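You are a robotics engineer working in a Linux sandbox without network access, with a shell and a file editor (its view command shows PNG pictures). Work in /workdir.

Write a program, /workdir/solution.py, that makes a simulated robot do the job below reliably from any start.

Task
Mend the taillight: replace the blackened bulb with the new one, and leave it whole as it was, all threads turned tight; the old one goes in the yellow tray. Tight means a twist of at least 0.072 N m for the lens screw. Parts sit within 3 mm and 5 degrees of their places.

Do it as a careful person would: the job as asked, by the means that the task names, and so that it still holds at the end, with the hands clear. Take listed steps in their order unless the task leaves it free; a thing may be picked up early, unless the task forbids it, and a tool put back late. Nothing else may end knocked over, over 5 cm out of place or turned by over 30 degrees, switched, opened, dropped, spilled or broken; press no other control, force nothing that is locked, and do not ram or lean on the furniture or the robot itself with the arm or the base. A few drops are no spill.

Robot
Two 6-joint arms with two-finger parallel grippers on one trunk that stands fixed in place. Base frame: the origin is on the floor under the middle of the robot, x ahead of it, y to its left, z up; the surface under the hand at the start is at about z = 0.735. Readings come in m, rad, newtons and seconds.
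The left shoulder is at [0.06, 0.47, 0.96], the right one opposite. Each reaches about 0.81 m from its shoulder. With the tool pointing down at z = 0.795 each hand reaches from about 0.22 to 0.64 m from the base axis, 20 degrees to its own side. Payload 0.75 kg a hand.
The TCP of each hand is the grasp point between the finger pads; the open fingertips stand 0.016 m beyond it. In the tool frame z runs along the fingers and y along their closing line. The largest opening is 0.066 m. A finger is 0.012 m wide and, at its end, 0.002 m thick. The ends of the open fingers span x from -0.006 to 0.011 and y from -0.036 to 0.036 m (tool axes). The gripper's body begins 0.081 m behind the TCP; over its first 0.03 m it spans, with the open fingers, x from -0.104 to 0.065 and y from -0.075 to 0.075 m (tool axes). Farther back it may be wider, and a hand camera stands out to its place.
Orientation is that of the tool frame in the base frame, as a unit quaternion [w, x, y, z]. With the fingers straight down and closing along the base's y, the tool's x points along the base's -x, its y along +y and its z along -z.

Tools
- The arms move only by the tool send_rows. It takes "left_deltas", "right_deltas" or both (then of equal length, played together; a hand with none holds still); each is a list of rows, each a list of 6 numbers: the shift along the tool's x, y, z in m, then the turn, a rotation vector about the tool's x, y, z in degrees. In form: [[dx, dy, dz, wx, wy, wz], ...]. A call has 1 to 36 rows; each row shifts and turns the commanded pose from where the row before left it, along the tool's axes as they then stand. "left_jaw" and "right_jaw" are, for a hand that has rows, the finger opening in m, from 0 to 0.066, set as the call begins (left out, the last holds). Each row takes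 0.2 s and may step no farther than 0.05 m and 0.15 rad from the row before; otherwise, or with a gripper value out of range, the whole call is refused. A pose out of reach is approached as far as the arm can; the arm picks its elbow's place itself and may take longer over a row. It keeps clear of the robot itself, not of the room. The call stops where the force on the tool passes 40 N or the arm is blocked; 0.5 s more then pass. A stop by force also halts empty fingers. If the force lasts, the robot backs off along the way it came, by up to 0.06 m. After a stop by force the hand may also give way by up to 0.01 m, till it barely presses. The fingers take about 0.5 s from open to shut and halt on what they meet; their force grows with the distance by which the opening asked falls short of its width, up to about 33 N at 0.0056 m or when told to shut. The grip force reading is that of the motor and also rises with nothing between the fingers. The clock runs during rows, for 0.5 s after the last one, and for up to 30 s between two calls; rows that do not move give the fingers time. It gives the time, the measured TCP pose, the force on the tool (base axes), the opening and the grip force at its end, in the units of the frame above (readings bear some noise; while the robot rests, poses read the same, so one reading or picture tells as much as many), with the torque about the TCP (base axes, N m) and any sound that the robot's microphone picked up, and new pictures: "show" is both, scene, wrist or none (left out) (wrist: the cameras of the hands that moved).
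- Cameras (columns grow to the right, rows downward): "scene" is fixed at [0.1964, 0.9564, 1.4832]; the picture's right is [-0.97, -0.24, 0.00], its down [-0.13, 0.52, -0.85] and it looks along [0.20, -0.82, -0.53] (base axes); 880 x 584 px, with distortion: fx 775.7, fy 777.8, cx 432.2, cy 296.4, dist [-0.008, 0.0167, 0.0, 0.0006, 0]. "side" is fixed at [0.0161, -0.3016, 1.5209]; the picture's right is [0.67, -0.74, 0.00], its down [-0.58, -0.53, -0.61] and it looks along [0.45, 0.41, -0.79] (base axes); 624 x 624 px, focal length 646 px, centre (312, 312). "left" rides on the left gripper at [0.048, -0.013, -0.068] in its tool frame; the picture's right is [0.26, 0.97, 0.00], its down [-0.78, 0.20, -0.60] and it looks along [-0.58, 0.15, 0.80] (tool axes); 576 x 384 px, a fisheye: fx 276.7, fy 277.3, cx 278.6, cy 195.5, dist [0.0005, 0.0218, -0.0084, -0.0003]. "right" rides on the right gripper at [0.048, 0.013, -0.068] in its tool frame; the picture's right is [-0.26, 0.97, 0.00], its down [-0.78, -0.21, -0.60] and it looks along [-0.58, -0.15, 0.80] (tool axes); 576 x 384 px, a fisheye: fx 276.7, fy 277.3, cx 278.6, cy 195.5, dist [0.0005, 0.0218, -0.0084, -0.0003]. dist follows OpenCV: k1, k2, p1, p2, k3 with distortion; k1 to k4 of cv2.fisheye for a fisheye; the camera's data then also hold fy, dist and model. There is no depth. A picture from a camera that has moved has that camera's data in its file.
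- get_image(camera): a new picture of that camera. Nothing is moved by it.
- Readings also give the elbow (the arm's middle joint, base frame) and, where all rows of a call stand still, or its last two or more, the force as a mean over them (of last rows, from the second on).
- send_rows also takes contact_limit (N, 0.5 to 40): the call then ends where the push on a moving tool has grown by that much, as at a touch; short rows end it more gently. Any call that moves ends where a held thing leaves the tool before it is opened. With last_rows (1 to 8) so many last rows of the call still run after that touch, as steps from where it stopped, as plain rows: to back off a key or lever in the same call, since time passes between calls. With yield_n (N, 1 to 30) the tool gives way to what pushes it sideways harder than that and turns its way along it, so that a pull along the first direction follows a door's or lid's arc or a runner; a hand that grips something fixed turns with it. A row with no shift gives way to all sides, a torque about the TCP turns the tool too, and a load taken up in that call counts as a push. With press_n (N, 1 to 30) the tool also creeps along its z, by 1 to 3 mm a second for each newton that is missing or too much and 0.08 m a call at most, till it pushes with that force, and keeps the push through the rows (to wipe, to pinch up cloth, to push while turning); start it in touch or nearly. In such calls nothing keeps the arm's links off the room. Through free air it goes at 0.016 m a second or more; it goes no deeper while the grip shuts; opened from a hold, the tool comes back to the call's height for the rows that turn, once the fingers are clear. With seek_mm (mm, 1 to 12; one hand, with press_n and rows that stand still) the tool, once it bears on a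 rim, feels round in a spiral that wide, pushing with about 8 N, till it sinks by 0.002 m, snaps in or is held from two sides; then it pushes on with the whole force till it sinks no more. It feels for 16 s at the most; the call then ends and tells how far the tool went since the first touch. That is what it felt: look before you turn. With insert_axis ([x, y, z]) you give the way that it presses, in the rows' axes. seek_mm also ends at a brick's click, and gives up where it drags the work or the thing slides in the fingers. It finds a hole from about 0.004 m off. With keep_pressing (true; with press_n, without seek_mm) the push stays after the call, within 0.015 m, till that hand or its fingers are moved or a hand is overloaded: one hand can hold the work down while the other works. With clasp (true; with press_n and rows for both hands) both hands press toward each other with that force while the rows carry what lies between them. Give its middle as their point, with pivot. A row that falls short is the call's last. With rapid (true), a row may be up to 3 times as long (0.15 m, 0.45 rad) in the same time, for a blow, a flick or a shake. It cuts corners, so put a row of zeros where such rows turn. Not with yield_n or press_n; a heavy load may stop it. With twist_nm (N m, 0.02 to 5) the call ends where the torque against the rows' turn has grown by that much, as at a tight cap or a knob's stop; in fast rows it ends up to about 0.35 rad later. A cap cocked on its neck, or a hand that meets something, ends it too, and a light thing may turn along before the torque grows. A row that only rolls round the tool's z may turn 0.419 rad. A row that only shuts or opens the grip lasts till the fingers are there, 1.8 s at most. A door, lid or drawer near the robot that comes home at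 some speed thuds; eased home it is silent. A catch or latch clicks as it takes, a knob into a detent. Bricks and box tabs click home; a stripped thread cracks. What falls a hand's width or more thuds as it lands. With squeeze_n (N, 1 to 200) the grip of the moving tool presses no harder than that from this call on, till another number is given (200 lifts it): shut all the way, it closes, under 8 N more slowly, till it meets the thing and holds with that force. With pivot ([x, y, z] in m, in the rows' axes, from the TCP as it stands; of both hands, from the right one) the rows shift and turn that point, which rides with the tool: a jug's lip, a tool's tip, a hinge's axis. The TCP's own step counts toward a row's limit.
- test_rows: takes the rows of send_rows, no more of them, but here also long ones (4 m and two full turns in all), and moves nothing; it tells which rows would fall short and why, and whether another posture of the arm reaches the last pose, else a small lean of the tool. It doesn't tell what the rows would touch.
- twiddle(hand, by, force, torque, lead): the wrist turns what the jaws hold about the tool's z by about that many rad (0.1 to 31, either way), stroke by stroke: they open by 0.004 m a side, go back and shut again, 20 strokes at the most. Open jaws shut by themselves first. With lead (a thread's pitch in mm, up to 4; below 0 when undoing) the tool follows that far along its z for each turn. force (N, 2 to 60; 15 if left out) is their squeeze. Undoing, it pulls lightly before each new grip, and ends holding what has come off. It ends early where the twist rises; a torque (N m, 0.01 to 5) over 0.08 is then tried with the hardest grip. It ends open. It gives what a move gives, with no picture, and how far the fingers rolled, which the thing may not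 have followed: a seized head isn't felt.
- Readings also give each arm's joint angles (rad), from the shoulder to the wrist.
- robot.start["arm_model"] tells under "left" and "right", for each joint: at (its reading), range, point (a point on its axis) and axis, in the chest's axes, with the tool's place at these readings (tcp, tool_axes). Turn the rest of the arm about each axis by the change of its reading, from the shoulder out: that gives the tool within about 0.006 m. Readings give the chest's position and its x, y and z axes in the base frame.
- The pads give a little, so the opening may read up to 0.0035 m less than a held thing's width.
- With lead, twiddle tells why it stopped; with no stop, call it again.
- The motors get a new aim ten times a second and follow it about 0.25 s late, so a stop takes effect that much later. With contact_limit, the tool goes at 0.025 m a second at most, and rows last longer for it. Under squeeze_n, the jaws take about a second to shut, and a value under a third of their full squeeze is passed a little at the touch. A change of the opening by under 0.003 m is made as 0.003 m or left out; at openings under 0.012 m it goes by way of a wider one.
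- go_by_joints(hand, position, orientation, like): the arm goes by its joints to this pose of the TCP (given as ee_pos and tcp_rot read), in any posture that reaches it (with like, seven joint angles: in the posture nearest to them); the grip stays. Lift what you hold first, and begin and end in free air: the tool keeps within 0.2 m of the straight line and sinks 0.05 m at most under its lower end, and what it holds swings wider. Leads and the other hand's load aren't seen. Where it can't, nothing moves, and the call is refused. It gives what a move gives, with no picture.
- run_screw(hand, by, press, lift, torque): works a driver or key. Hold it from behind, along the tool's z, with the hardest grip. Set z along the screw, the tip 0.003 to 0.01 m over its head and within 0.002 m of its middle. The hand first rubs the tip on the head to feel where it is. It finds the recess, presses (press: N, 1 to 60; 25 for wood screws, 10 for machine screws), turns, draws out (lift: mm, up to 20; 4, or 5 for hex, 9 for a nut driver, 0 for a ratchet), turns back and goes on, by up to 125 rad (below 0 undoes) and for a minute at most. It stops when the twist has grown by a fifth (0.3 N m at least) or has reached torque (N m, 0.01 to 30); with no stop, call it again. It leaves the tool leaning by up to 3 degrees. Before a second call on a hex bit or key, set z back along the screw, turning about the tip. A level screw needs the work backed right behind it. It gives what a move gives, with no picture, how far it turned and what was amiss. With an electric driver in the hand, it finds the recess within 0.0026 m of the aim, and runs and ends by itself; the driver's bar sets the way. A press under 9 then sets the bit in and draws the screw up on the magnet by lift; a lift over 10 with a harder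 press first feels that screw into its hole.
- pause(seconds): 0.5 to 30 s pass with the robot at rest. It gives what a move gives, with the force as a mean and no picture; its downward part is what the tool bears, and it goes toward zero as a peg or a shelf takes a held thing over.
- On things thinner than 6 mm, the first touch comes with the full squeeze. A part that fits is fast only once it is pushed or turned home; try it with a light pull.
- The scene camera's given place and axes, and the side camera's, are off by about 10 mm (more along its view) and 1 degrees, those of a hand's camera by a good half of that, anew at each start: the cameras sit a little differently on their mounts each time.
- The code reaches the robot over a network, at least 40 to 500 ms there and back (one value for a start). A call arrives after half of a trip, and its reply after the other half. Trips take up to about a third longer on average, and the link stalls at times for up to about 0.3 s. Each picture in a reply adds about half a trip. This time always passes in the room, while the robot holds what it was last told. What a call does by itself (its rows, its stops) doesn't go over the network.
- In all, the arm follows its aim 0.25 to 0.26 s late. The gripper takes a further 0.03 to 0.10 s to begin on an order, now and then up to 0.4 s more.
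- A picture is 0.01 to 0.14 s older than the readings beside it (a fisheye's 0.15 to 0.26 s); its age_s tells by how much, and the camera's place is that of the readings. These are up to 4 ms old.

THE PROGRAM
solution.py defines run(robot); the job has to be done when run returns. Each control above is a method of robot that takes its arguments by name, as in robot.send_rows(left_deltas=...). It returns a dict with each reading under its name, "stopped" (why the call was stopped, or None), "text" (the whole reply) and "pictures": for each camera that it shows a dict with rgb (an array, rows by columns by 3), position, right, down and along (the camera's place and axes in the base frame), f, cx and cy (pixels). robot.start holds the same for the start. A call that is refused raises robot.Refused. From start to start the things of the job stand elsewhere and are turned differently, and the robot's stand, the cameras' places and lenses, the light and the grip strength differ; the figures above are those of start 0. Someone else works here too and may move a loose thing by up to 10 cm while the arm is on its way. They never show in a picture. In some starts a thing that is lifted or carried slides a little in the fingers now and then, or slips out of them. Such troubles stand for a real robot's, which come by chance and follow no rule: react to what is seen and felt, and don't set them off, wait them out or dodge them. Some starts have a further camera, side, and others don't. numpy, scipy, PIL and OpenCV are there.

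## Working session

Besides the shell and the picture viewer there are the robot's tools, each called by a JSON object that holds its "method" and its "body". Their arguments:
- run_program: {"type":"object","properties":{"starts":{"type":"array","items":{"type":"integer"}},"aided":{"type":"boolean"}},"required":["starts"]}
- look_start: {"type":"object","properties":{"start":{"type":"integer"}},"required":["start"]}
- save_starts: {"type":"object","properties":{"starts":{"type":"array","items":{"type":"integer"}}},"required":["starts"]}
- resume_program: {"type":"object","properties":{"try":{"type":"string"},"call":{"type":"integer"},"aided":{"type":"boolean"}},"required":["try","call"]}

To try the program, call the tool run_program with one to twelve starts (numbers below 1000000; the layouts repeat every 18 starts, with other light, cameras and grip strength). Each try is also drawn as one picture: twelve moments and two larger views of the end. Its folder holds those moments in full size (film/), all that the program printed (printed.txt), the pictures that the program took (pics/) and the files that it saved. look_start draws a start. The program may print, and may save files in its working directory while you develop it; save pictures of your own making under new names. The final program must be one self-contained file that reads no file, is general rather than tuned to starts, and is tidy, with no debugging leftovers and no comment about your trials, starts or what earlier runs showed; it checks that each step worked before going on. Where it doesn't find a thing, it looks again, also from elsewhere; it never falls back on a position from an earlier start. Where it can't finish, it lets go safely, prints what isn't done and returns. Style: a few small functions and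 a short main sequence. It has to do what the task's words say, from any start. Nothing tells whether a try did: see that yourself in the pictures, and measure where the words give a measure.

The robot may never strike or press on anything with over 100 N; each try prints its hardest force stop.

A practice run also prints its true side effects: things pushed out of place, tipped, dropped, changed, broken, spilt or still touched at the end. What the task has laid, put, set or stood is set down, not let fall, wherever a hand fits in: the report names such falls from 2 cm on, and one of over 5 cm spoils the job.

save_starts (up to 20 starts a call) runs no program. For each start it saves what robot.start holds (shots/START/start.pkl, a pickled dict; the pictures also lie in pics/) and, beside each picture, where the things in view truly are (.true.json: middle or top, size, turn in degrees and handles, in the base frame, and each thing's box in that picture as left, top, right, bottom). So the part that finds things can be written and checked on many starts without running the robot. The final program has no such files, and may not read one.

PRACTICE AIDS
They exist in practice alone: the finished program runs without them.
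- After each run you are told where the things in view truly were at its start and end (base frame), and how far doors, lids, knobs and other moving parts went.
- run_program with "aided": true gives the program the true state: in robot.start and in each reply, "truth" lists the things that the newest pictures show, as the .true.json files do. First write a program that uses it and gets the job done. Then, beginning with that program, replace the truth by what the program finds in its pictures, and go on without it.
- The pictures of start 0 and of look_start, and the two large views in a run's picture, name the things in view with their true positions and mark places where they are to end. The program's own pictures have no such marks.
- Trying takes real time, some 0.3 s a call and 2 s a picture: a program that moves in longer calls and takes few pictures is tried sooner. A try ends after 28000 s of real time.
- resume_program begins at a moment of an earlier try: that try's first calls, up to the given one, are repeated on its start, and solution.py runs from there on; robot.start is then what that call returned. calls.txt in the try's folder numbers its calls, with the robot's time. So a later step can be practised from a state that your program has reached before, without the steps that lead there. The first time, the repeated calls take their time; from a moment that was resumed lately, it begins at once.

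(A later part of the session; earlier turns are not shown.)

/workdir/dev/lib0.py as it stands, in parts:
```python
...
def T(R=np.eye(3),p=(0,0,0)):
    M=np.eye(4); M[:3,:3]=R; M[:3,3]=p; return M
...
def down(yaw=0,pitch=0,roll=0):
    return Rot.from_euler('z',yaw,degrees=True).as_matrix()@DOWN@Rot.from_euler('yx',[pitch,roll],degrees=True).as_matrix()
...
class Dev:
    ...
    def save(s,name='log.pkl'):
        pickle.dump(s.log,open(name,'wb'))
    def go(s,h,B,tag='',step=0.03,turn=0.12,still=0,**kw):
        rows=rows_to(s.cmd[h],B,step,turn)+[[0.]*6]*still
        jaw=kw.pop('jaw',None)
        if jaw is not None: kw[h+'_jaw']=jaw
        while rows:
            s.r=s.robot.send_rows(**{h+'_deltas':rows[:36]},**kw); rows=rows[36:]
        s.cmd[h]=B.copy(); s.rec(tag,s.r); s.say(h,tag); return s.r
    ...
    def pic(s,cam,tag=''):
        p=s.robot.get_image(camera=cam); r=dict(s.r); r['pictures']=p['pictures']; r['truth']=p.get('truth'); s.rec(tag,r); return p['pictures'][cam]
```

{"method": "run_program", "body": {"starts": [0]}}

```text
start 0: the program ran to its end; ended at 119 s after 92 calls; force stops 0; side effects: none; picture: runs/003_start0/film.png
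truly, at the start (base frame, m): taillight body middle [0.442, -0.035, 0.767], turned -112.0 degrees; red tail lens middle [0.448, -0.037, 0.773], turned -112.0 degrees; new bulb middle [0.343, -0.149, 0.754], turned 124.0 degrees; lens screw middle [0.465, 0.005, 0.787], turned -112.0 degrees; lens screw middle [0.431, -0.08, 0.787], turned -112.0 degrees; yellow tray top [0.442, 0.173, 0.749], turned -90.0 degrees; yellow tray middle [0.442, 0.173, 0.76], turned -90.0 degrees; taillight parts board middle [0.381, -0.027, 0.746], turned -90.0 degrees; orange cross screwdriver middle [0.29, -0.166, 0.76], turned -90.0 degrees; taillight leaflet middle [0.706, -0.094, 0.868], turned -107.0 degrees; yellow patch lead middle [0.514, -0.515, 0.737]; yellow plug middle [0.609, -0.479, 0.741], turned -90.0 degrees
truly, at the end (base frame, m): taillight body middle [0.442, -0.035, 0.767], turned -112.0 degrees; red tail lens middle [0.448, -0.037, 0.773], turned -112.0 degrees; new bulb middle [0.343, -0.149, 0.754], turned 124.0 degrees; lens screw middle [0.465, 0.005, 0.787], turned -112.0 degrees; lens screw middle [0.431, -0.08, 0.787], turned -112.0 degrees; yellow tray top [0.442, 0.173, 0.749], turned -90.0 degrees; orange cross screwdriver middle [0.29, -0.166, 0.76], turned -90.0 degrees; taillight parts board middle [0.381, -0.027, 0.746], turned -90.0 degrees; yellow tray middle [0.442, 0.173, 0.76], turned -90.0 degrees; taillight leaflet middle [0.706, -0.094, 0.868], turned -107.0 degrees

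rnd t 101.2 pos [ 0.3912 -0.1489  0.9086] err [-0.8 -1.3 -7.5] [-0.59  0.71 -0.18] F [6.1, 5.7, -0.2] [-0.11, 0.19, -0.05] gap 0.0659 0.2 
rnd t 102.3 pos [ 0.3575 -0.1148  0.8995] err [-0.  -1.8  0.9] [-0.52 -0.38  0.11] F [-4.9, -5.0, 0.0] [0.02, -0.11, 0.06] gap 0.0659 0.1 
rnd t 103.2 pos [ 0.3616 -0.118   0.8983] err [ 1.6 -0.3 -0.5] [-0.53 -0.09 -0.14] F [2.9, 3.7, 0.9] [-0.22, 0.08, 0.0] gap 0.0659 0.1 
rnd t 104.5 pos [ 0.4414 -0.0893  0.8857] err [-1.3 -0.5  1.3] [-0.07 -0.05  0.38] F [-6.1, -6.7, -0.1] [0.17, -0.04, 0.01] gap 0.0659 0.0 
rnd t 106.1 pos [ 0.3615 -0.1238  0.8894] err [ 1.4 -1.6 -8. ] [-0.88  0.23 -0.14] F [6.0, 5.4, -1.5] [-0.22, 0.07, 0.04] gap 0.0659 0.1 
rnd t 107.0 pos [ 0.3606 -0.1232  0.887 ] err [ 1.3 -1.6 -7.1] [-0.85  0.53 -0.06] F [5.7, 6.4, -0.8] [-0.09, 0.16, -0.04] gap 0.0659 0.1 
rnd t 108.1 pos [ 0.3408 -0.1007  0.8779] err [ 0.  -2.7  1.3] [-0.25 -0.54  0.18] F [-4.7, -5.8, -0.5] [0.11, -0.18, 0.02] gap 0.0659 0.0 
rnd t 109.3 pos [ 0.3587 -0.1189  0.8925] err [ 1.6 -0.6 -6.9] [-0.84  0.63 -0.16] F [5.7, 6.6, -0.9] [-0.11, 0.14, -0.02] gap 0.0659 0.1 
rnd t 110.2 pos [ 0.364  -0.12    0.8962] err [ 0.4 -1.9 -4.9] [-0.93 -0.23  0.51] F [-2.4, -2.1, -2.9] [0.14, -0.15, 0.05] gap 0.0659 0.1 
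rnd t 111.1 pos [ 0.3563 -0.1391  0.8946] err [ 0.7 -0.2 -6.5] [-0.97  0.34 -0.09] F [7.0, 5.3, -0.6] [-0.15, 0.04, 0.01] gap 0.0659 0.1 
rnd t 112.2 pos [ 0.3636 -0.1258  0.9031] err [-0.1 -2.5  1. ] [ 0.08 -0.29  0.03] F [-4.8, -6.0, 0.4] [0.19, -0.07, 0.0] gap 0.0659 0.0 
rnd t 113.1 pos [ 0.3576 -0.1201  0.9018] err [ 0.4 -2.1  1.1] [-0.19 -0.37 -0.18] F [-4.9, -5.3, -0.8] [0.17, -0.09, -0.03] gap 0.0659 0.0 
rnd t 114.2 pos [ 0.3889 -0.1264  0.9098] err [ 0.2 -3.   1.4] [-0.21 -0.42 -0.19] F [-4.7, -6.4, -0.6] [0.1, -0.16, 0.01] gap 0.0659 0.1 
rnd t 115.2 pos [ 0.3609 -0.1237  0.8934] err [ 0.   0.8 -7.9] [-0.63  0.62  0.23] F [5.0, 7.0, -0.8] [-0.1, 0.17, -0.02] gap 0.0659 0.0 
rnd t 116.1 pos [ 0.3615 -0.1252  0.8933] err [ 0.5 -2.  -9.1] [-1.02  0.64 -0.19] F [3.4, 2.9, -1.1] [-0.06, 0.14, -0.01] gap 0.0659 0.0 
rnd t 117.2 pos [ 0.4038 -0.1122  0.8959] err [-0.1 -0.5  0.9] [-0.16 -0.06  0.13] F [-5.7, -5.6, -0.6] [0.17, -0.1, 0.0] gap 0.0659 0.0 
rnd t 118.3 pos [ 0.366  -0.1189  0.8895] err [ 0.9 -0.8 -7.4] [-1.25  0.3   0.02] F [5.1, 6.2, -1.1] [-0.17, 0.08, 0.01] gap 0.0659 0.0 
rnd t 119.3 pos [ 0.3631 -0.1219  0.8907] err [-1.3 -1.8 -8.6] [-1.11  0.38  0.01] F [-1.0, 0.4, -3.4] [0.18, -0.07, -0.04] gap 0.0659 0.1
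```

```bash
cd /workdir; cat > dev/kin.py <<'EOF'
import numpy as np
from scipy.spatial.transform import Rotation as Rot
J=[0,1,3,4,5,6]
class Kin:
    def __init__(s,start,h):
        m=start['arm_model'][h]; s.at=np.array(m['at'])[J]; s.pt=np.array(m['point'])[J]+start['chest position']; s.ax=np.array(m['axis'])[J]; s.ax/=np.linalg.norm(s.ax,axis=1)[:,None]
        s.T0=np.eye(4); s.T0[:3,:3]=Rot.from_matrix(np.array(m['tool_axes']).T).as_matrix(); s.T0[:3,3]=np.array(m['tcp'])+start['chest position']
    def fk(s,q,jac=False):
        M=np.eye(4); A=[];P=[]
        for a,p,d in zip(s.ax,s.pt,q-s.at):
            A.append(M[:3,:3]@a); P.append(M[:3,:3]@p+M[:3,3])
            E=np.eye(4); E[:3,:3]=Rot.from_rotvec(a*d).as_matrix(); E[:3,3]=p-E[:3,:3]@p; M=M@E
        M=M@s.T0
        if jac:
            A=np.array(A);P=np.array(P); return M,np.vstack([np.cross(A,M[:3,3]-P).T,A.T])
        return M
    def ik(s,B,q):
        q=np.array(q,float)
        for i in range(30):
            M,Jm=s.fk(q,True); e=np.r_[B[:3,3]-M[:3,3],Rot.from_matrix(B[:3,:3]@M[:3,:3].T).as_rotvec()]
            q+=np.linalg.solve(Jm.T@Jm+1e-6*np.eye(6),Jm.T@e)
            if np.abs(e).max()<1e-7: break
        return q
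EOF
cat > dev/a1.py <<'EOF'
import sys; sys.path.insert(0,'/workdir/dev')
from lib0 import *; from kin import *
np.set_printoptions(precision=1,suppress=True,linewidth=200)
L=pickle.load(open(sys.argv[1],'rb')); h='right'; K=Kin(L[0]['r'],h); last=None
for e in L:
    r=e['r']; q=np.array(r[h+'_joint angles'])[J]; qc=K.ik(e['cmd'][h],q); M,Jm=K.fk(q,True)
    tau=Jm.T@np.r_[r[h+'_ft_force'],r[h+'_moment']]
    print(e['tag'].ljust(8),'dq',(qc-last)*1e3 if last is not None else '', 'err',(q-qc)*1e3,'tau',tau*10,'fkerr',(M[:3,3]-r[h+'_ee_pos'])*1e3); last=qc
EOF
python3 dev/a1.py runs/003_start0/log.pkl | head -64
```

```text
start    dq  err [ 1.1 -0.2  0.4 -0.5 -0.6  1. ] tau [ 1.1  1.8 -2.4 -0.  -2.8 -0.2] fkerr [-0.2  0.3 -0. ]
P        dq [ 321.8  213.3  103.6   -1.8 -332.2  325.6] err [-1.7 -5.6  3.8 -0.7  8.6 -3.6] tau [-0.8  4.1 20.4 -0.1 14.8 -0. ] fkerr [ 0.  -0.4  0.2]
out01    dq [ -47.3   65.2 -108.7   -0.    43.5  -47.3] err [-1.3 -5.7  7.5 -0.7  0.1  1.7] tau [ 1.6  4.5 21.   0.7 12.9  0. ] fkerr [-0.3 -0.5 -0.8]
back01   dq [ 47.3 -65.2 108.7   0.  -43.5  47.3] err [-1.7 20.4 -3.2 -0.7  3.6 -1.6] tau [ -2.1  -3.3 -25.2  -0.4 -15.8  -0. ] fkerr [-0.2 -0.3 -0.1]
out0-1   dq [ 51.5 -58.9  95.6   0.  -36.7  51.5] err [ 2.8 20.3 -6.8 -3.8  3.4  3.9] tau [ -0.6  -1.2 -23.7   0.1 -15.1  -0.2] fkerr [0.2 0.6 0.8]
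back0-1  dq [-51.5  58.9 -95.6  -0.   36.7 -51.5] err [ 2.3 -7.6  6.8 -3.7 -0.4 10.4] tau [ 0.3  4.4 21.4  0.6 12.3  0.3] fkerr [-0.  -0.   0.1]
out11    dq [  40.4   75.5 -126.2    0.    50.7   40.4] err [-0.  -9.1 11.  -3.7 -0.  -0. ] tau [ 5.3  5.8 21.4  2.4 12.6  0.1] fkerr [ 0.  -0.4 -0.4]
back11   dq [-40.4 -75.5 126.2  -0.  -50.7 -40.4] err [ -1.7  20.4 -10.2  -3.7   8.6   6.4] tau [  1.3   0.  -21.7   1.2 -14.8   0.1] fkerr [-0.1 -0.2  0. ]
out1-1   dq [-44.5 -69.2 112.   -0.  -42.8 -44.6] err [ -0.1  19.6 -11.2  -3.7   7.5   7.9] tau [  2.7  -2.1 -21.9   1.7 -13.2   0.3] fkerr [-0.3  0.6  0.5]
back1-1  dq [  44.5   69.2 -112.     0.    42.8   44.6] err [  0.3 -12.6  11.8  -3.7  -0.4  -0.6] tau [ 2.3  2.1 16.7  0.7 10.1 -0.3] fkerr [-0.   0.1  0.5]
out21    dq [ -0.  -32.5 -52.8  -0.   85.3   0.1] err [ 0.3 19.9  5.6 -3.7  0.4  1.3] tau [ 6.4 14.9  5.1  2.6 -4.7 -0.3] fkerr [-0.  -0.1 -0. ]
back21   dq [  0.   32.5  52.8   0.  -85.3  -0.1] err [ 0.3 -7.6 -7.2 -3.7  6.6  1.4] tau [ 1.  -9.7 -4.9  0.6  2.  -0.3] fkerr [0.3 0.4 0.4]
out2-1   dq [  0.   39.9  42.    0.  -82.   -0.1] err [ 0.3 -3.5 -9.2 -3.7  8.6  1.4] tau [  2.5 -11.8  -8.3   1.1   0.3  -0.1] fkerr [ 0.2 -0.1 -0.3]
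back2-1  dq [ -0.  -39.9 -42.   -0.   82.    0.1] err [ 0.3 24.4  1.8 -3.7 -2.4  1.4] tau [ 2.3 18.   6.6  0.9 -4.5  0.2] fkerr [0.1 0.4 0.4]
out01    dq [ -47.3   65.2 -108.7   -0.    43.5  -47.3] err [ 0.7 -2.7  0.5 -5.7  0.1  6.7] tau [ 2.9  5.3 23.9  1.4 14.6  0.2] fkerr [0.2 0.1 0.9]
back01   dq [ 47.3 -65.2 108.7   0.  -43.5  47.3] err [  0.3  27.4 -19.2  -5.7  11.6  -0.6] tau [ -0.6  -3.  -26.2  -0.3 -17.1  -0.3] fkerr [-0.2 -0.2 -0.1]
out0-1   dq [ 51.5 -58.9  95.6   0.  -36.7  51.5] err [-0.2 20.3 -9.8 -5.8  8.4  0.9] tau [ -2.2   2.8 -22.2  -0.1 -16.    0.5] fkerr [-0.   0.   0.2]
back0-1  dq [-51.5  58.9 -95.6  -0.   36.7 -51.5] err [-1.7 -3.6  4.8 -5.7 -2.4  5.4] tau [ 1.9  1.6 18.4  1.  11.5  0. ] fkerr [ 0.3 -0.3  0.4]
out11    dq [  40.4   75.5 -126.2    0.    50.7   40.4] err [-0.  -4.1  4.  -5.7 -0.  -0. ] tau [-2.8  6.4 20.1 -0.9 11.4 -0.4] fkerr [-0.1 -0.   0.3]
back11   dq [-40.4 -75.5 126.2  -0.  -50.7 -40.4] err [  0.3  27.4 -19.2  -5.7  11.6   8.4] tau [ -5.4   0.4 -24.7  -1.4 -17.3   0.1] fkerr [-0.1 -0.3  0.1]
out1-1   dq [-44.5 -69.2 112.   -0.  -42.8 -44.6] err [ -2.1  25.6 -18.2  -5.7  11.5   5.9] tau [  0.8   4.9 -20.1   0.7 -15.3  -0. ] fkerr [ 0.3 -0.3 -0.5]
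back1-1  dq [  44.5   69.2 -112.     0.    42.8   44.6] err [ 0.3 -5.6  8.8 -5.7 -3.4 -1.6] tau [-2.7  5.4 18.3 -1.1  9.8 -0.2] fkerr [-0.3  0.   0.2]
out21    dq [ -0.  -32.5 -52.8  -0.   85.3   0.1] err [-1.7 23.9  2.6 -5.7 -1.6 -0.7] tau [ 1.6 15.4  5.6  0.4 -4.2 -0.4] fkerr [ 0.3 -0.4  0.1]
back21   dq [  0.   32.5  52.8   0.  -85.3  -0.1] err [ -1.7  -5.6 -10.2  -5.7   9.6   1.4] tau [-0.8 -7.7 -4.1 -0.4  1.6  0.1] fkerr [ 0.4 -0.4 -0.2]
out2-1   dq [  0.   39.9  42.    0.  -82.   -0.1] err [  0.3  -3.5 -16.2  -5.7  13.6   1.4] tau [ -3.1 -10.4  -8.9  -1.4  -0.8  -0.3] fkerr [-0.   0.4  0.5]
back2-1  dq [ -0.  -39.9 -42.   -0.   82.    0.1] err [ 0.3 24.4  3.8 -5.7 -3.4  3.4] tau [-1.7 14.2  5.4 -0.8 -3.6  0.1] fkerr [ 0.  -0.1  0.2]
zero     dq [ 0.  0. -0. -0.  0.  0.] err [ 0.3 15.4 -2.2 -5.7 -0.4  3.4] tau [-2.6  4.  -4.  -0.8 -5.1  0.2] fkerr [ 0.3 -0.1  0.6]
zero     dq [0. 0. 0. 0. 0. 0.] err [ 0.3 15.4 -2.2 -5.7 -0.4  3.4] tau [ 4.3  4.8 -5.6  1.6 -6.7 -0.1] fkerr [ 0.3 -0.1  0.4]
zero     dq [-0. -0.  0.  0. -0. -0.] err [ 2.3 15.4 -2.2 -5.7 -0.4  3.4] tau [-0.6  2.4 -5.3 -0.3 -5.4 -0.2] fkerr [-0.4  0.4  0.3]
zero     dq [0. 0. 0. 0. 0. 0.] err [ 2.3 15.4 -2.2 -5.7 -0.4  3.4] tau [ 0.6  3.4 -6.8  0.2 -6.9 -0.1] fkerr [-0.5  0.4  0.2]
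zero     dq [0. 0. 0. 0. 0. 0.] err [ 2.3 15.4 -2.2 -5.7 -0.4  3.4] tau [-1.9  2.4 -7.5 -0.5 -7.   0.1] fkerr [-0.3  0.3  0.1]
rnd      dq [ 12.5 -20.6 -10.6 -59.4  25.5  22.2] err [-1.1 22.1  5.4  2.7 -6.8  0.1] tau [ 1.3 16.3  5.8  1.7 -4.4  0.1] fkerr [0.  0.5 0.4]
rnd      dq [-13.   35.2  -8.4  54.7 -24.2 -10. ] err [  5.9  -4.2   1.9 -12.    5.4  10.2] tau [ 0.7  4.  19.4 -0.7 13.9 -0.5] fkerr [0.3 0.2 0.5]
rnd      dq [ 12.  -30.5  54.1   2.7 -25.5   6.5] err [ -0.2  24.3 -14.2 -10.7   7.9   7.7] tau [ -0.1  -1.7 -25.2  -1.  -16.3  -0.4] fkerr [0.  0.3 0.4]
rnd      dq [  36.3  110.9 -183.9  -64.4   59.8  -70.1] err [ 1.6 -2.5  0.7 -6.3  4.2  9.8] tau [-0.5  6.3 21.2  1.3 13.4  0.4] fkerr [ 0.1 -0.   0.1]
rnd      dq [-50.  -87.6 142.   61.8 -37.1  58.9] err [  4.5  22.1 -12.4 -10.1   6.3   4.9] tau [  3.1   3.4 -22.5   0.3 -17.7  -0.3] fkerr [-0.3  0.2  0.2]
rnd      dq [  6.6 -12.5  16.3   3.9   0.8  -7.6] err [  0.9  18.5  -4.7 -10.1  -1.5  12.5] tau [  1.9   6.6 -19.7  -0.2 -15.9  -0.2] fkerr [0.1 0.2 0.2]
rnd      dq [  99.3  -48.3   31.6 -178.8   41.8   25.9] err [ 1.7 16.9 -4.3 -3.3 -6.4  3.6] tau [  0.1   2.3 -20.5  -0.7 -17.4   0.3] fkerr [ 0.2 -0.2 -0.2]
rnd      dq [-106.3   80.6  -87.7  177.8   -0.3  -25.1] err [  0.   -6.7   4.4 -11.1   0.9   2.6] tau [-0.5  6.6 23.  -0.9 12.9 -0.1] fkerr [0.3 0.2 0.2]
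rnd      dq [  1.   -4.4   6.5  -2.4 -19.    9.5] err [ 2.  -2.3 -2.1 -5.8 10.9  3.2] tau [ 0.6 -2.5  2.9  1.   4.6 -0.1] fkerr [-0.5  0.4  0.4]
rnd      dq [ 105.2 -144.1  207.8  -48.5 -176.7   59. ] err [ 1.8 17.8 -8.9  0.8  9.6  0.1] tau [ -1.4   3.2 -19.1   0.3 -13.6   0.6] fkerr [-0.5  0.5  0.5]
rnd      dq [-107.9  106.2 -155.2   56.4  157.8  -70.7] err [ 2.7 -4.4  1.3 -9.6 -3.2  7.8] tau [ 0.5  7.3 21.8 -0.8 11.8  0.1] fkerr [-0.2  0.2  0. ]
rnd      dq [  3.7  36.3 -51.9  -7.6  20.3  21.2] err [ 1.1 -3.7  1.2 -4.1  2.5 -0.4] tau [-0.1  5.7 21.8  0.4 12.2 -0.1] fkerr [-0.6  0.  -0. ]
rnd      dq [-33.7 -15.1 -94.3 -93.  137.4  80. ] err [ 1.7 13.4 -2.6  1.9  1.1 -0.4] tau [-0.1 10.1 11.   1.1  2.7  0.2] fkerr [-0.1  0.5  0.6]
rnd      dq [  41.     2.4  118.5  100.5 -163.2  -89. ] err [ -2.3  11.  -14.   -7.6  11.3  -0.4] tau [ -1.1 -11.4 -20.6  -1.   -9.1  -0.2] fkerr [-0.5  0.  -0.5]
rnd      dq [  8.7  -8.7  11.6 -19.4  13.5  -1.4] err [ -3.   17.7 -11.6  -4.2   0.8   2.9] tau [  0.8   2.9 -18.4   0.9 -16.6   0.1] fkerr [-0.3 -0.4 -0.1]
rnd      dq [  72.2  176.8 -264.5  -14.   168.6  150.1] err [-0.2 -6.1  7.9 -4.2 -1.8 -4.2] tau [-2.1  5.4 19.9 -0.  12.8 -0.3] fkerr [-0.1  0.   0.2]
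rnd      dq [ -89.9 -170.5  267.8   27.2 -175.7 -148.8] err [  2.7  23.4 -16.9 -14.4  16.9   8.6] tau [ -1.7  -1.  -22.4  -1.5 -15.1   0.3] fkerr [-0.3 -0.3 -0.1]
rnd      dq [  2.2 -16.8  11.7  -6.5  -4.2   3.4] err [  0.5  21.2 -11.6  -7.9   9.2   6.2] tau [  0.9  -0.3 -24.7   0.8 -16.6  -0. ] fkerr [-0.4  0.1 -0.1]
rnd      dq [144.3 -62.  149.1  -7.8 -76.1 127.6] err [ 1.2 20.2 -6.8 -1.1  4.2  2.7] tau [ -1.5  -0.5 -24.4  -0.3 -15.4  -0.2] fkerr [-0.6  0.4  0.2]
rnd      dq [-150.3   76.2 -176.3   15.4  101.4 -153.7] err [  4.5 -12.   13.5 -11.4  -8.1  11.3] tau [ 2.1  3.3 19.4  0.4 11.6 -0.3] fkerr [ 0.3 -0.1  0.2]
rnd      dq [  4.3   3.6   3.5   4.9 -25.6  21.4] err [ 0.1 -7.6  5.  -6.4  9.4  3. ] tau [ 6.5  3.7 18.6  1.4 13.7 -0.6] fkerr [ 0.7 -0.1  0.5]
rnd      dq [ 128.1  -68.1  155.9 -105.8 -102.6  250.8] err [ 3.  20.4 -7.9 -1.6  2.   0.1] tau [  3.4  -1.1 -25.1   0.5 -15.9  -0.2] fkerr [-0.1  0.1  0.3]
rnd      dq [-123.6   82.9 -179.7  104.9  133.1 -267.5] err [  2.7  -2.4   4.8 -12.5  -4.1   8.7] tau [ 1.4  3.1 20.2 -0.1 12.5 -0.2] fkerr [0.1 0.4 0.1]
rnd      dq [ 14.1 -25.3  39.2  -2.4 -24.9  20.3] err [  1.5  23.9 -13.4  -6.1   8.8  -0.6] tau [ -1.3   2.5 -20.9  -0.3 -15.4  -0.1] fkerr [-0.8  0.2 -0.4]
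rnd      dq [   1.5   67.8   31.8 -125.7  -72.2   65.9] err [  1.   -1.9 -14.2   0.6  11.1   1.5] tau [  2.5 -11.   -6.    0.9   1.8  -0.1] fkerr [-0.4  0.1  0.1]
rnd      dq [-20.1 -69.7 -20.1 134.3  47.9 -79.6] err [  2.2  24.8  -3.1 -11.7   3.1   4.1] tau [ 1.4 14.4  4.7 -0.  -4.2 -0.5] fkerr [ 0.4 -0.3  0.5]
rnd      dq [ -2.3   9.9 -13.9  -3.5  14.8  15.5] err [ 4.5 14.9  2.8 -4.2  1.3  0.6] tau [ 3.7 13.7 10.6  1.5  0.4 -0.4] fkerr [-0.6 -0.3 -0. ]
rnd      dq [ -20.3 -151.9  108.2   95.1  -47.2  -72.1] err [  3.8  22.8 -13.4 -12.3   7.5   6.6] tau [ -3.2  -1.8 -23.2  -1.1 -14.4  -0.1] fkerr [-0.3  0.5  0.5]
rnd      dq [  18.6  166.8 -148.8  -96.5   79.7   49.6] err [-3.8 -6.9  6.3  2.2 -2.2 -5. ] tau [-1.2  6.5 24.7  0.1 14.3  0.2] fkerr [-0.3  0.4 -0.1]
rnd      dq [  7.1 -21.   52.9 -16.4 -52.2   4.5] err [ -2.9  15.1 -11.6  -0.4  10.   -2.5] tau [  2.4  -1.2 -18.7   1.7 -11.8   0.3] fkerr [ 0.2 -0.4  0.1]
rnd      dq [-10.6 -92.7  95.3 -50.3  20.7  33.3] err [ 6.7 20.8 -8.9 -4.1 -1.7  6.3] tau [  0.3  -1.3 -23.5   0.6 -17.6   0.4] fkerr [-0.5  0.1  0. ]
rnd      dq [  20.    88.2 -101.    56.4  -17.5  -12.9] err [  3.7  -8.5   3.2 -11.5  11.8   9.2] tau [ 0.9  1.  18.8  0.2 14.8 -0. ] fkerr [-0.8  0.1  0.5]
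rnd      dq [-14.1   6.1  -5.5   0.8   7.8 -32.9] err [ 1.7 -3.5 -2.3 -9.4  6.   7.1] tau [ 3.2  8.1 23.   1.2 12.   0. ] fkerr [ 0.1 -0.1  0. ]
```

```bash
cd /workdir; cat > dev/e2.py <<'EOF'
def run(robot):
    d=Dev(robot); h='right'
    tr={t['name']:t for t in robot.start['truth'] if 'centre' in t}
    c=np.array(tr['red tail lens']['centre']); yaw=tr['red tail lens']['yaw']
    u=np.array([np.cos(np.radians(yaw)),np.sin(np.radians(yaw)),0])
    s=c+0.046*u; s[2]=0.799
    d.go('left',T(down(0),[0.25,0.3,1.0]),'park')
    for k,(dz,jaw,y) in enumerate([(0.12,0.066,0),(0.07,0.066,0),(0.04,0.066,0),(0.04,0.04,0),(0.04,0.02,0),(0.04,0.0,0),(0.04,0.03,60),(0.04,0.03,-60),(0.04,0.03,120),(0.04,0.03,180)]):
        d.go(h,T(down(y),s+[0,0,dz]),f'v{k}',jaw=jaw,still=3); d.pic(h,f'v{k}')
        if k in (5,): d.pic('scene'); d.pic('side')
    d.go(h,T(down(90),s+[0,0,0.1]),'up',jaw=0.066)
    b=np.array(tr['new bulb']['centre'])
    for k,(dz,y) in enumerate([(0.10,0),(0.05,0),(0.05,60)]):
        d.go(h,T(down(y),b+[0,0,dz]),f'b{k}',still=3); d.pic(h,f'b{k}')
    d.go(h,T(down(0),[0.40,-0.24,0.81]),'blocks',still=3); d.pic(h,'blocks')
    d.go(h,T(down(0),[0.27,-0.2,0.84]),'drv',still=3); d.pic(h,'drv')
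    d.save()
EOF
cat dev/lib0.py dev/e2.py > solution.py
```

```text
(no output)
```

{"method": "run_program", "body": {"starts": [4], "aided": true}}

```text
start 4: the program ran to its end; ended at 53 s after 34 calls; force stops 0; side effects: none; picture: runs/004_start4/film.png
truly, at the start (base frame, m): taillight body middle [0.385, -0.029, 0.767], turned -68.0 degrees; red tail lens middle [0.391, -0.026, 0.773], turned -68.0 degrees; new bulb middle [0.359, -0.168, 0.754], turned -135.0 degrees; lens screw middle [0.373, 0.016, 0.787], turned -68.0 degrees; lens screw middle [0.409, -0.069, 0.787], turned -68.0 degrees; yellow tray top [0.414, 0.129, 0.749], turned -90.0 degrees; orange cross screwdriver middle [0.263, -0.21, 0.76], turned -90.0 degrees; taillight parts board middle [0.354, -0.07, 0.746], turned -90.0 degrees; yellow tray middle [0.414, 0.129, 0.76], turned -90.0 degrees; taillight leaflet middle [0.685, -0.028, 0.868], turned -104.0 degrees
truly, at the end (base frame, m): taillight body middle [0.385, -0.029, 0.767], turned -68.0 degrees; red tail lens middle [0.391, -0.026, 0.773], turned -68.0 degrees; new bulb middle [0.359, -0.168, 0.754], turned -135.0 degrees; lens screw middle [0.373, 0.016, 0.787], turned -68.0 degrees; lens screw middle [0.409, -0.069, 0.787], turned -68.0 degrees; yellow tray top [0.414, 0.129, 0.749], turned -90.0 degrees; orange cross screwdriver middle [0.263, -0.21, 0.76], turned -90.0 degrees; taillight parts board middle [0.354, -0.07, 0.746], turned -90.0 degrees; yellow tray middle [0.414, 0.129, 0.76], turned -90.0 degrees; yellow patch lead middle [0.514, -0.515, 0.737]; taillight leaflet middle [0.685, -0.028, 0.868], turned -104.0 degrees; orange work shirt middle [0.589, 0.495, 0.781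], its own corners (two of the hem, then the upper outer ends) [[0.549, 0.535, 0.737], [0.483, 0.46, 0.737], [0.605, 0.435, 0.736], [0.513, 0.601, 0.736]], the middle of its top edge [0.59, 0.497, 0.737], 12% lying open; yellow plug middle [0.609, -0.479, 0.741], turned -90.0 degrees
park t 2.2 pos [0.251  0.2981 1.0015] err [ 1.  -1.9  1.5] [0.   0.34 0.  ] F [3.5, -3.7, 1.7] [0.16, 0.02, 0.01] gap 0.066 0.0 
v0 t 4.3 pos [ 0.4082 -0.0691  0.9185] err [-0.  -0.4 -0.5] [-0.23  0.    0.34] F [-7.9, -9.4, -1.9] [0.06, -0.18, 0.01] gap 0.066 0.0 
v1 t 6.3 pos [ 0.4098 -0.0677  0.8747] err [1.6 1.  5.7] [ 0.34 -0.46  0.34] F [2.0, 1.9, 3.6] [-0.12, 0.07, 0.02] gap 0.066 0.0 
v2 t 8.1 pos [ 0.4099 -0.0673  0.8415] err [1.7 1.4 2.5] [ 0.23 -0.34  0.34] F [1.4, 2.4, 1.8] [-0.15, 0.05, 0.06] gap 0.066 0.0 
v3 t 10.1 pos [ 0.4091 -0.0678  0.8393] err [0.9 0.9 0.3] [ 0.23 -0.23 -0.11] F [-1.6, -1.9, 0.6] [0.09, -0.15, 0.03] gap 0.0401 0.0 
v4 t 12.0 pos [ 0.4091 -0.0679  0.839 ] err [ 0.9  0.8 -0. ] [ 0.23 -0.23 -0.11] F [2.6, 2.8, 0.9] [-0.05, 0.12, -0.01] gap 0.0201 0.1 
v5 t 14.0 pos [ 0.4091 -0.068   0.8386] err [ 0.9  0.7 -0.4] [ 0.23 -0.23 -0.11] F [2.4, 1.7, 1.6] [-0.07, 0.15, -0.03] gap 0.0 25.4 
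v6 t 17.9 pos [ 0.4088 -0.0688  0.8383] err [ 0.6 -0.1 -0.7] [0. 0. 0.] F [-1.8, -2.3, -0.6] [0.13, -0.07, -0.01] gap 0.0299 0.0 
v7 t 23.1 pos [ 0.4089 -0.0687  0.8387] err [ 0.7 -0.  -0.3] [-0.1   0.06 -0.  ] F [-5.1, -4.4, -0.4] [0.16, -0.04, -0.02] gap 0.0299 0.0 
v8 t 30.0 pos [ 0.4093 -0.0687  0.8398] err [ 1.1 -0.   0.8] [-0.26  0.02 -0.26] F [-5.7, -6.1, 0.1] [0.16, -0.02, -0.03] gap 0.0299 0.0 
v9 t 33.4 pos [ 0.4098 -0.0675  0.8397] err [1.6 1.2 0.7] [ 0.11 -0.    0.  ] F [1.9, 2.5, 2.2] [-0.09, 0.12, 0.01] gap 0.0299 0.1 
up t 37.1 pos [ 0.4076 -0.0711  0.8851] err [ -0.6  -2.4 -13.9] [-1.21  0.89  0.08] F [-0.3, 0.4, -4.2] [0.13, -0.07, 0.01] gap 0.066 0.0 
b0 t 41.2 pos [ 0.3597 -0.1659  0.8492] err [ 0.7  2.1 -4.8] [-0.46  0.46  0.34] F [6.0, 6.2, -1.6] [-0.05, 0.01, 0.01] gap 0.066 0.2 
b1 t 43.2 pos [ 0.3615 -0.1647  0.8114] err [2.5 3.3 7.4] [ 0.46 -0.57  0.23] F [-0.2, 1.0, 2.0] [-0.14, 0.1, 0.04] gap 0.066 0.1 
b2 t 46.6 pos [ 0.3607 -0.1653  0.8088] err [1.7 2.7 4.8] [ 0.48 -0.38  0.1 ] F [0.1, 1.0, 2.8] [-0.13, 0.06, 0.01] gap 0.066 0.2 
blocks t 49.9 pos [ 0.4006 -0.2391  0.8063] err [ 0.6  0.9 -3.7] [-0.23  0.46  0.11] F [6.2, 4.6, -3.7] [-0.02, -0.02, 0.03] gap 0.066 0.1 
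drv t 52.5 pos [ 0.2724 -0.2009  0.8371] err [ 2.4 -0.9 -2.9] [-0.34  0.23 -0.11] F [4.8, 5.7, -1.7] [-0.05, 0.08, -0.03] gap 0.066 0.0
```

```bash
cd /workdir; cat > dev/mont.py <<'EOF'
import sys,cv2,numpy as np
def mont(ims,cols,scale=1,out='/workdir/view/a.png',labels=None):
    ims=[cv2.resize(i,None,fx=scale,fy=scale,interpolation=cv2.INTER_CUBIC if scale>1 else cv2.INTER_AREA) for i in ims]
    H=max(i.shape[0] for i in ims); W=max(i.shape[1] for i in ims)
    rows=(len(ims)+cols-1)//cols; o=np.zeros((rows*H,cols*W,3),np.uint8)
    for k,i in enumerate(ims):
        o[k//cols*H:k//cols*H+i.shape[0],k%cols*W:k%cols*W+i.shape[1]]=i
        if labels: cv2.putText(o,str(labels[k]),(k%cols*W+4,k//cols*H+16),0,0.55,(0,255,0),1,cv2.LINE_AA)
    cv2.imwrite(out,o)
if __name__=='__main__':
    mont([cv2.imread(f) for f in sys.argv[3:]],int(sys.argv[1]),float(sys.argv[2]),labels=[f.split('/')[-1][:-4] for f in sys.argv[3:]])
EOF
ls runs/004_start4/pics/*.png | xargs -n1 basename | tr '\n' ' '; python3 dev/mont.py 3 1 $(ls runs/004_start4/pics/*_right.png | sed -n '2,8p;10p;12,16p' | grep -v xx | head -12)
```

```text
000_left.png 000_right.png 000_scene.png 000_side.png 003_right.png 006_right.png 008_right.png 010_right.png 013_right.png 015_right.png 016_scene.png 017_side.png 019_right.png 022_right.png 025_right.png 027_right.png 031_right.png 034_right.png 036_right.png 039_right.png 041_right.png 
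```

View /workdir/view/a.png

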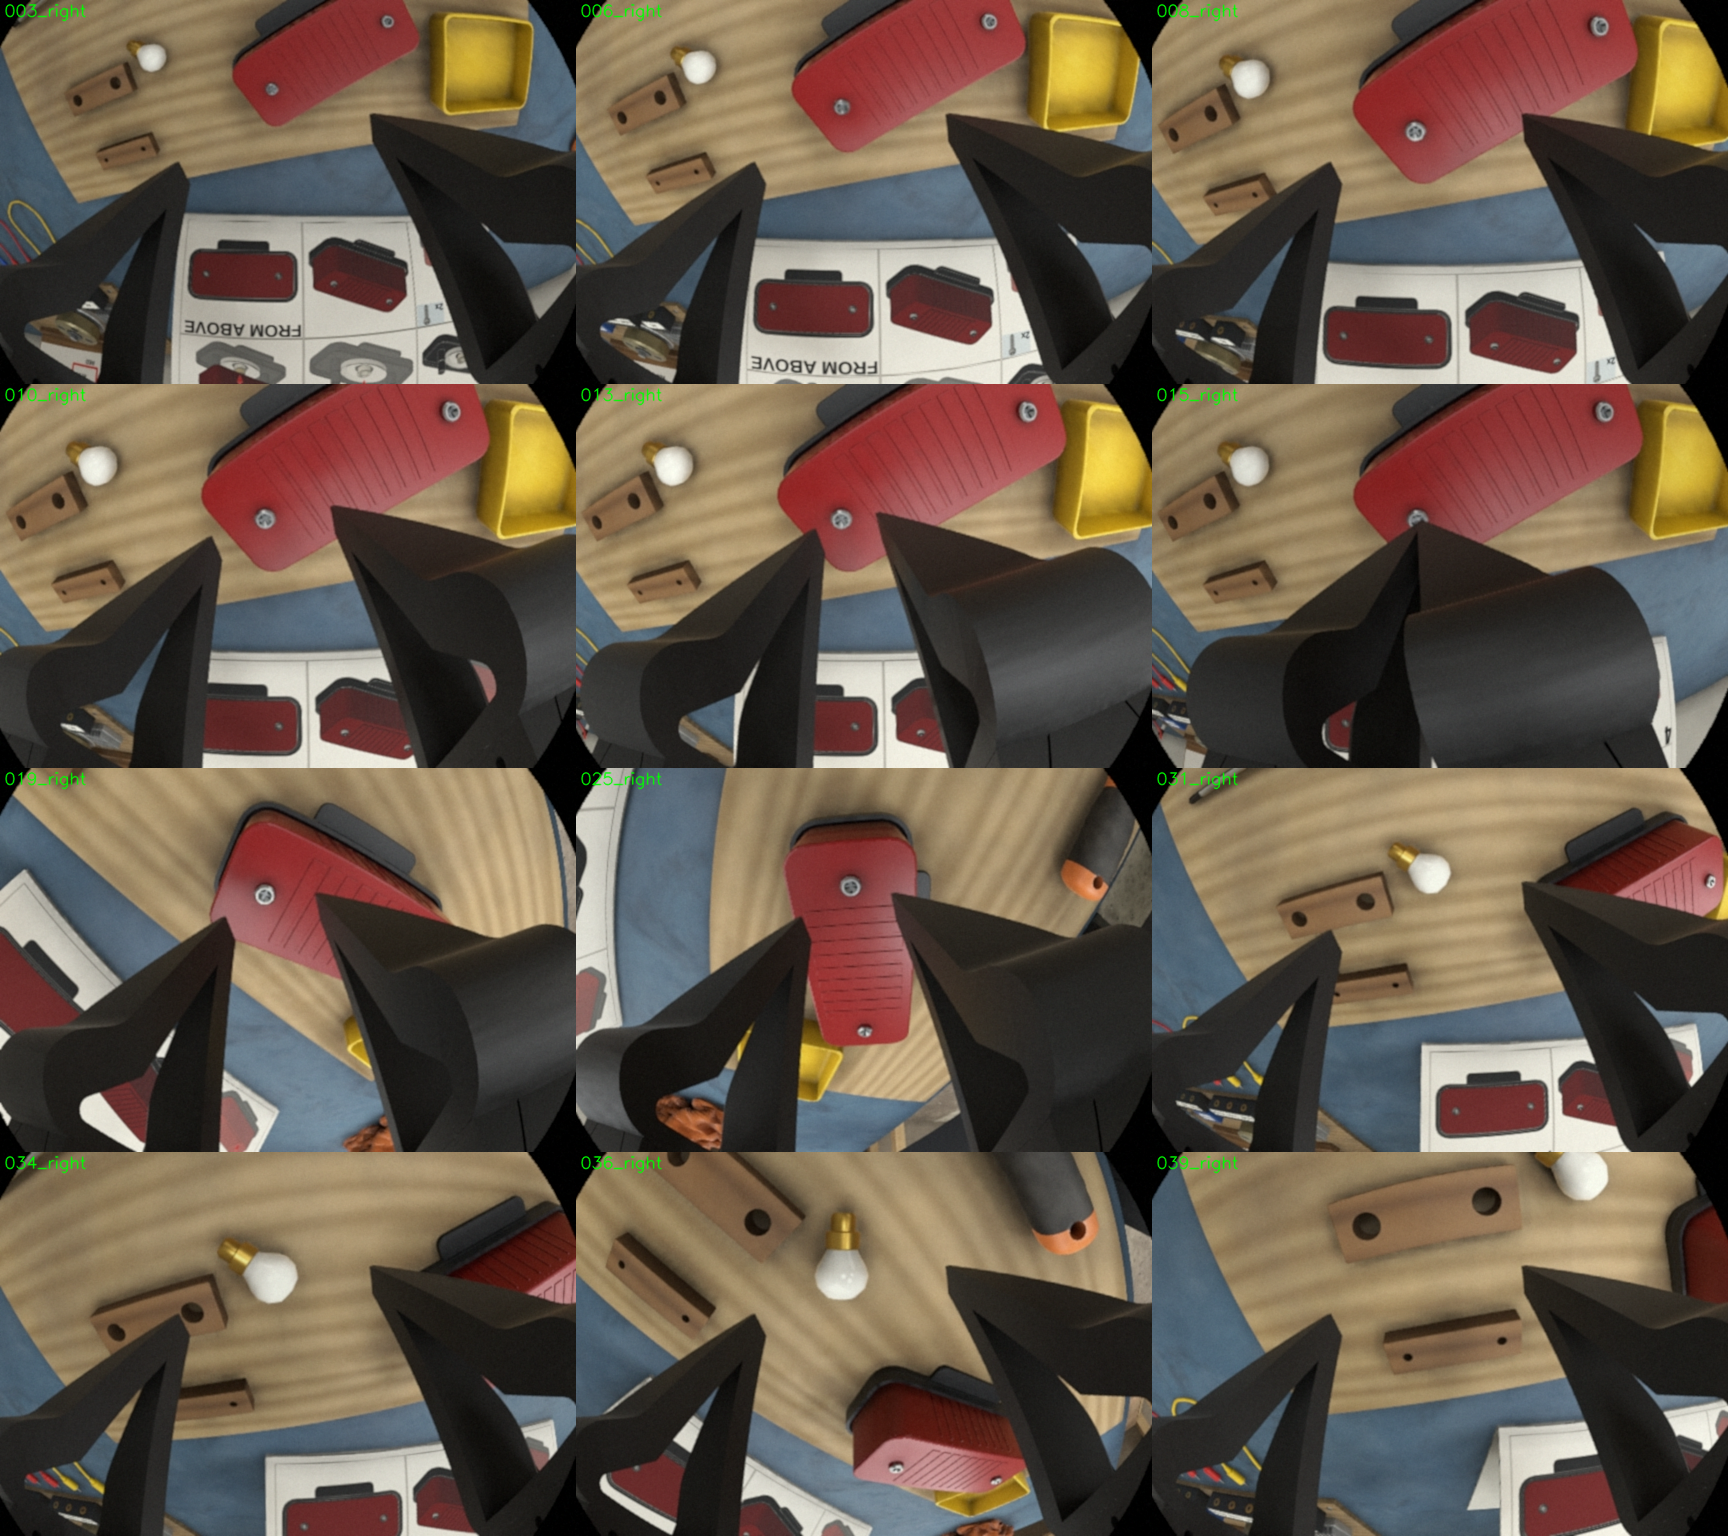

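```bash
cd /workdir; python3 -c "
import sys; sys.path.insert(0,'dev')
from mont import *
p='runs/004_start4/pics/'
g=lambda n,x,y,w=110:(255*(cv2.imread(p+n)[y:y+w,x:x+w]/255.)**0.6).astype(np.uint8)
mont([g('013_right.png',215,100),g('034_right.png',130,140),g('034_right.png',340,90),g('036_right.png',210,50),g('034_right.png',205,65),g('016_scene.png',400,270)],3,5)
"
```

```text
(no output)
```

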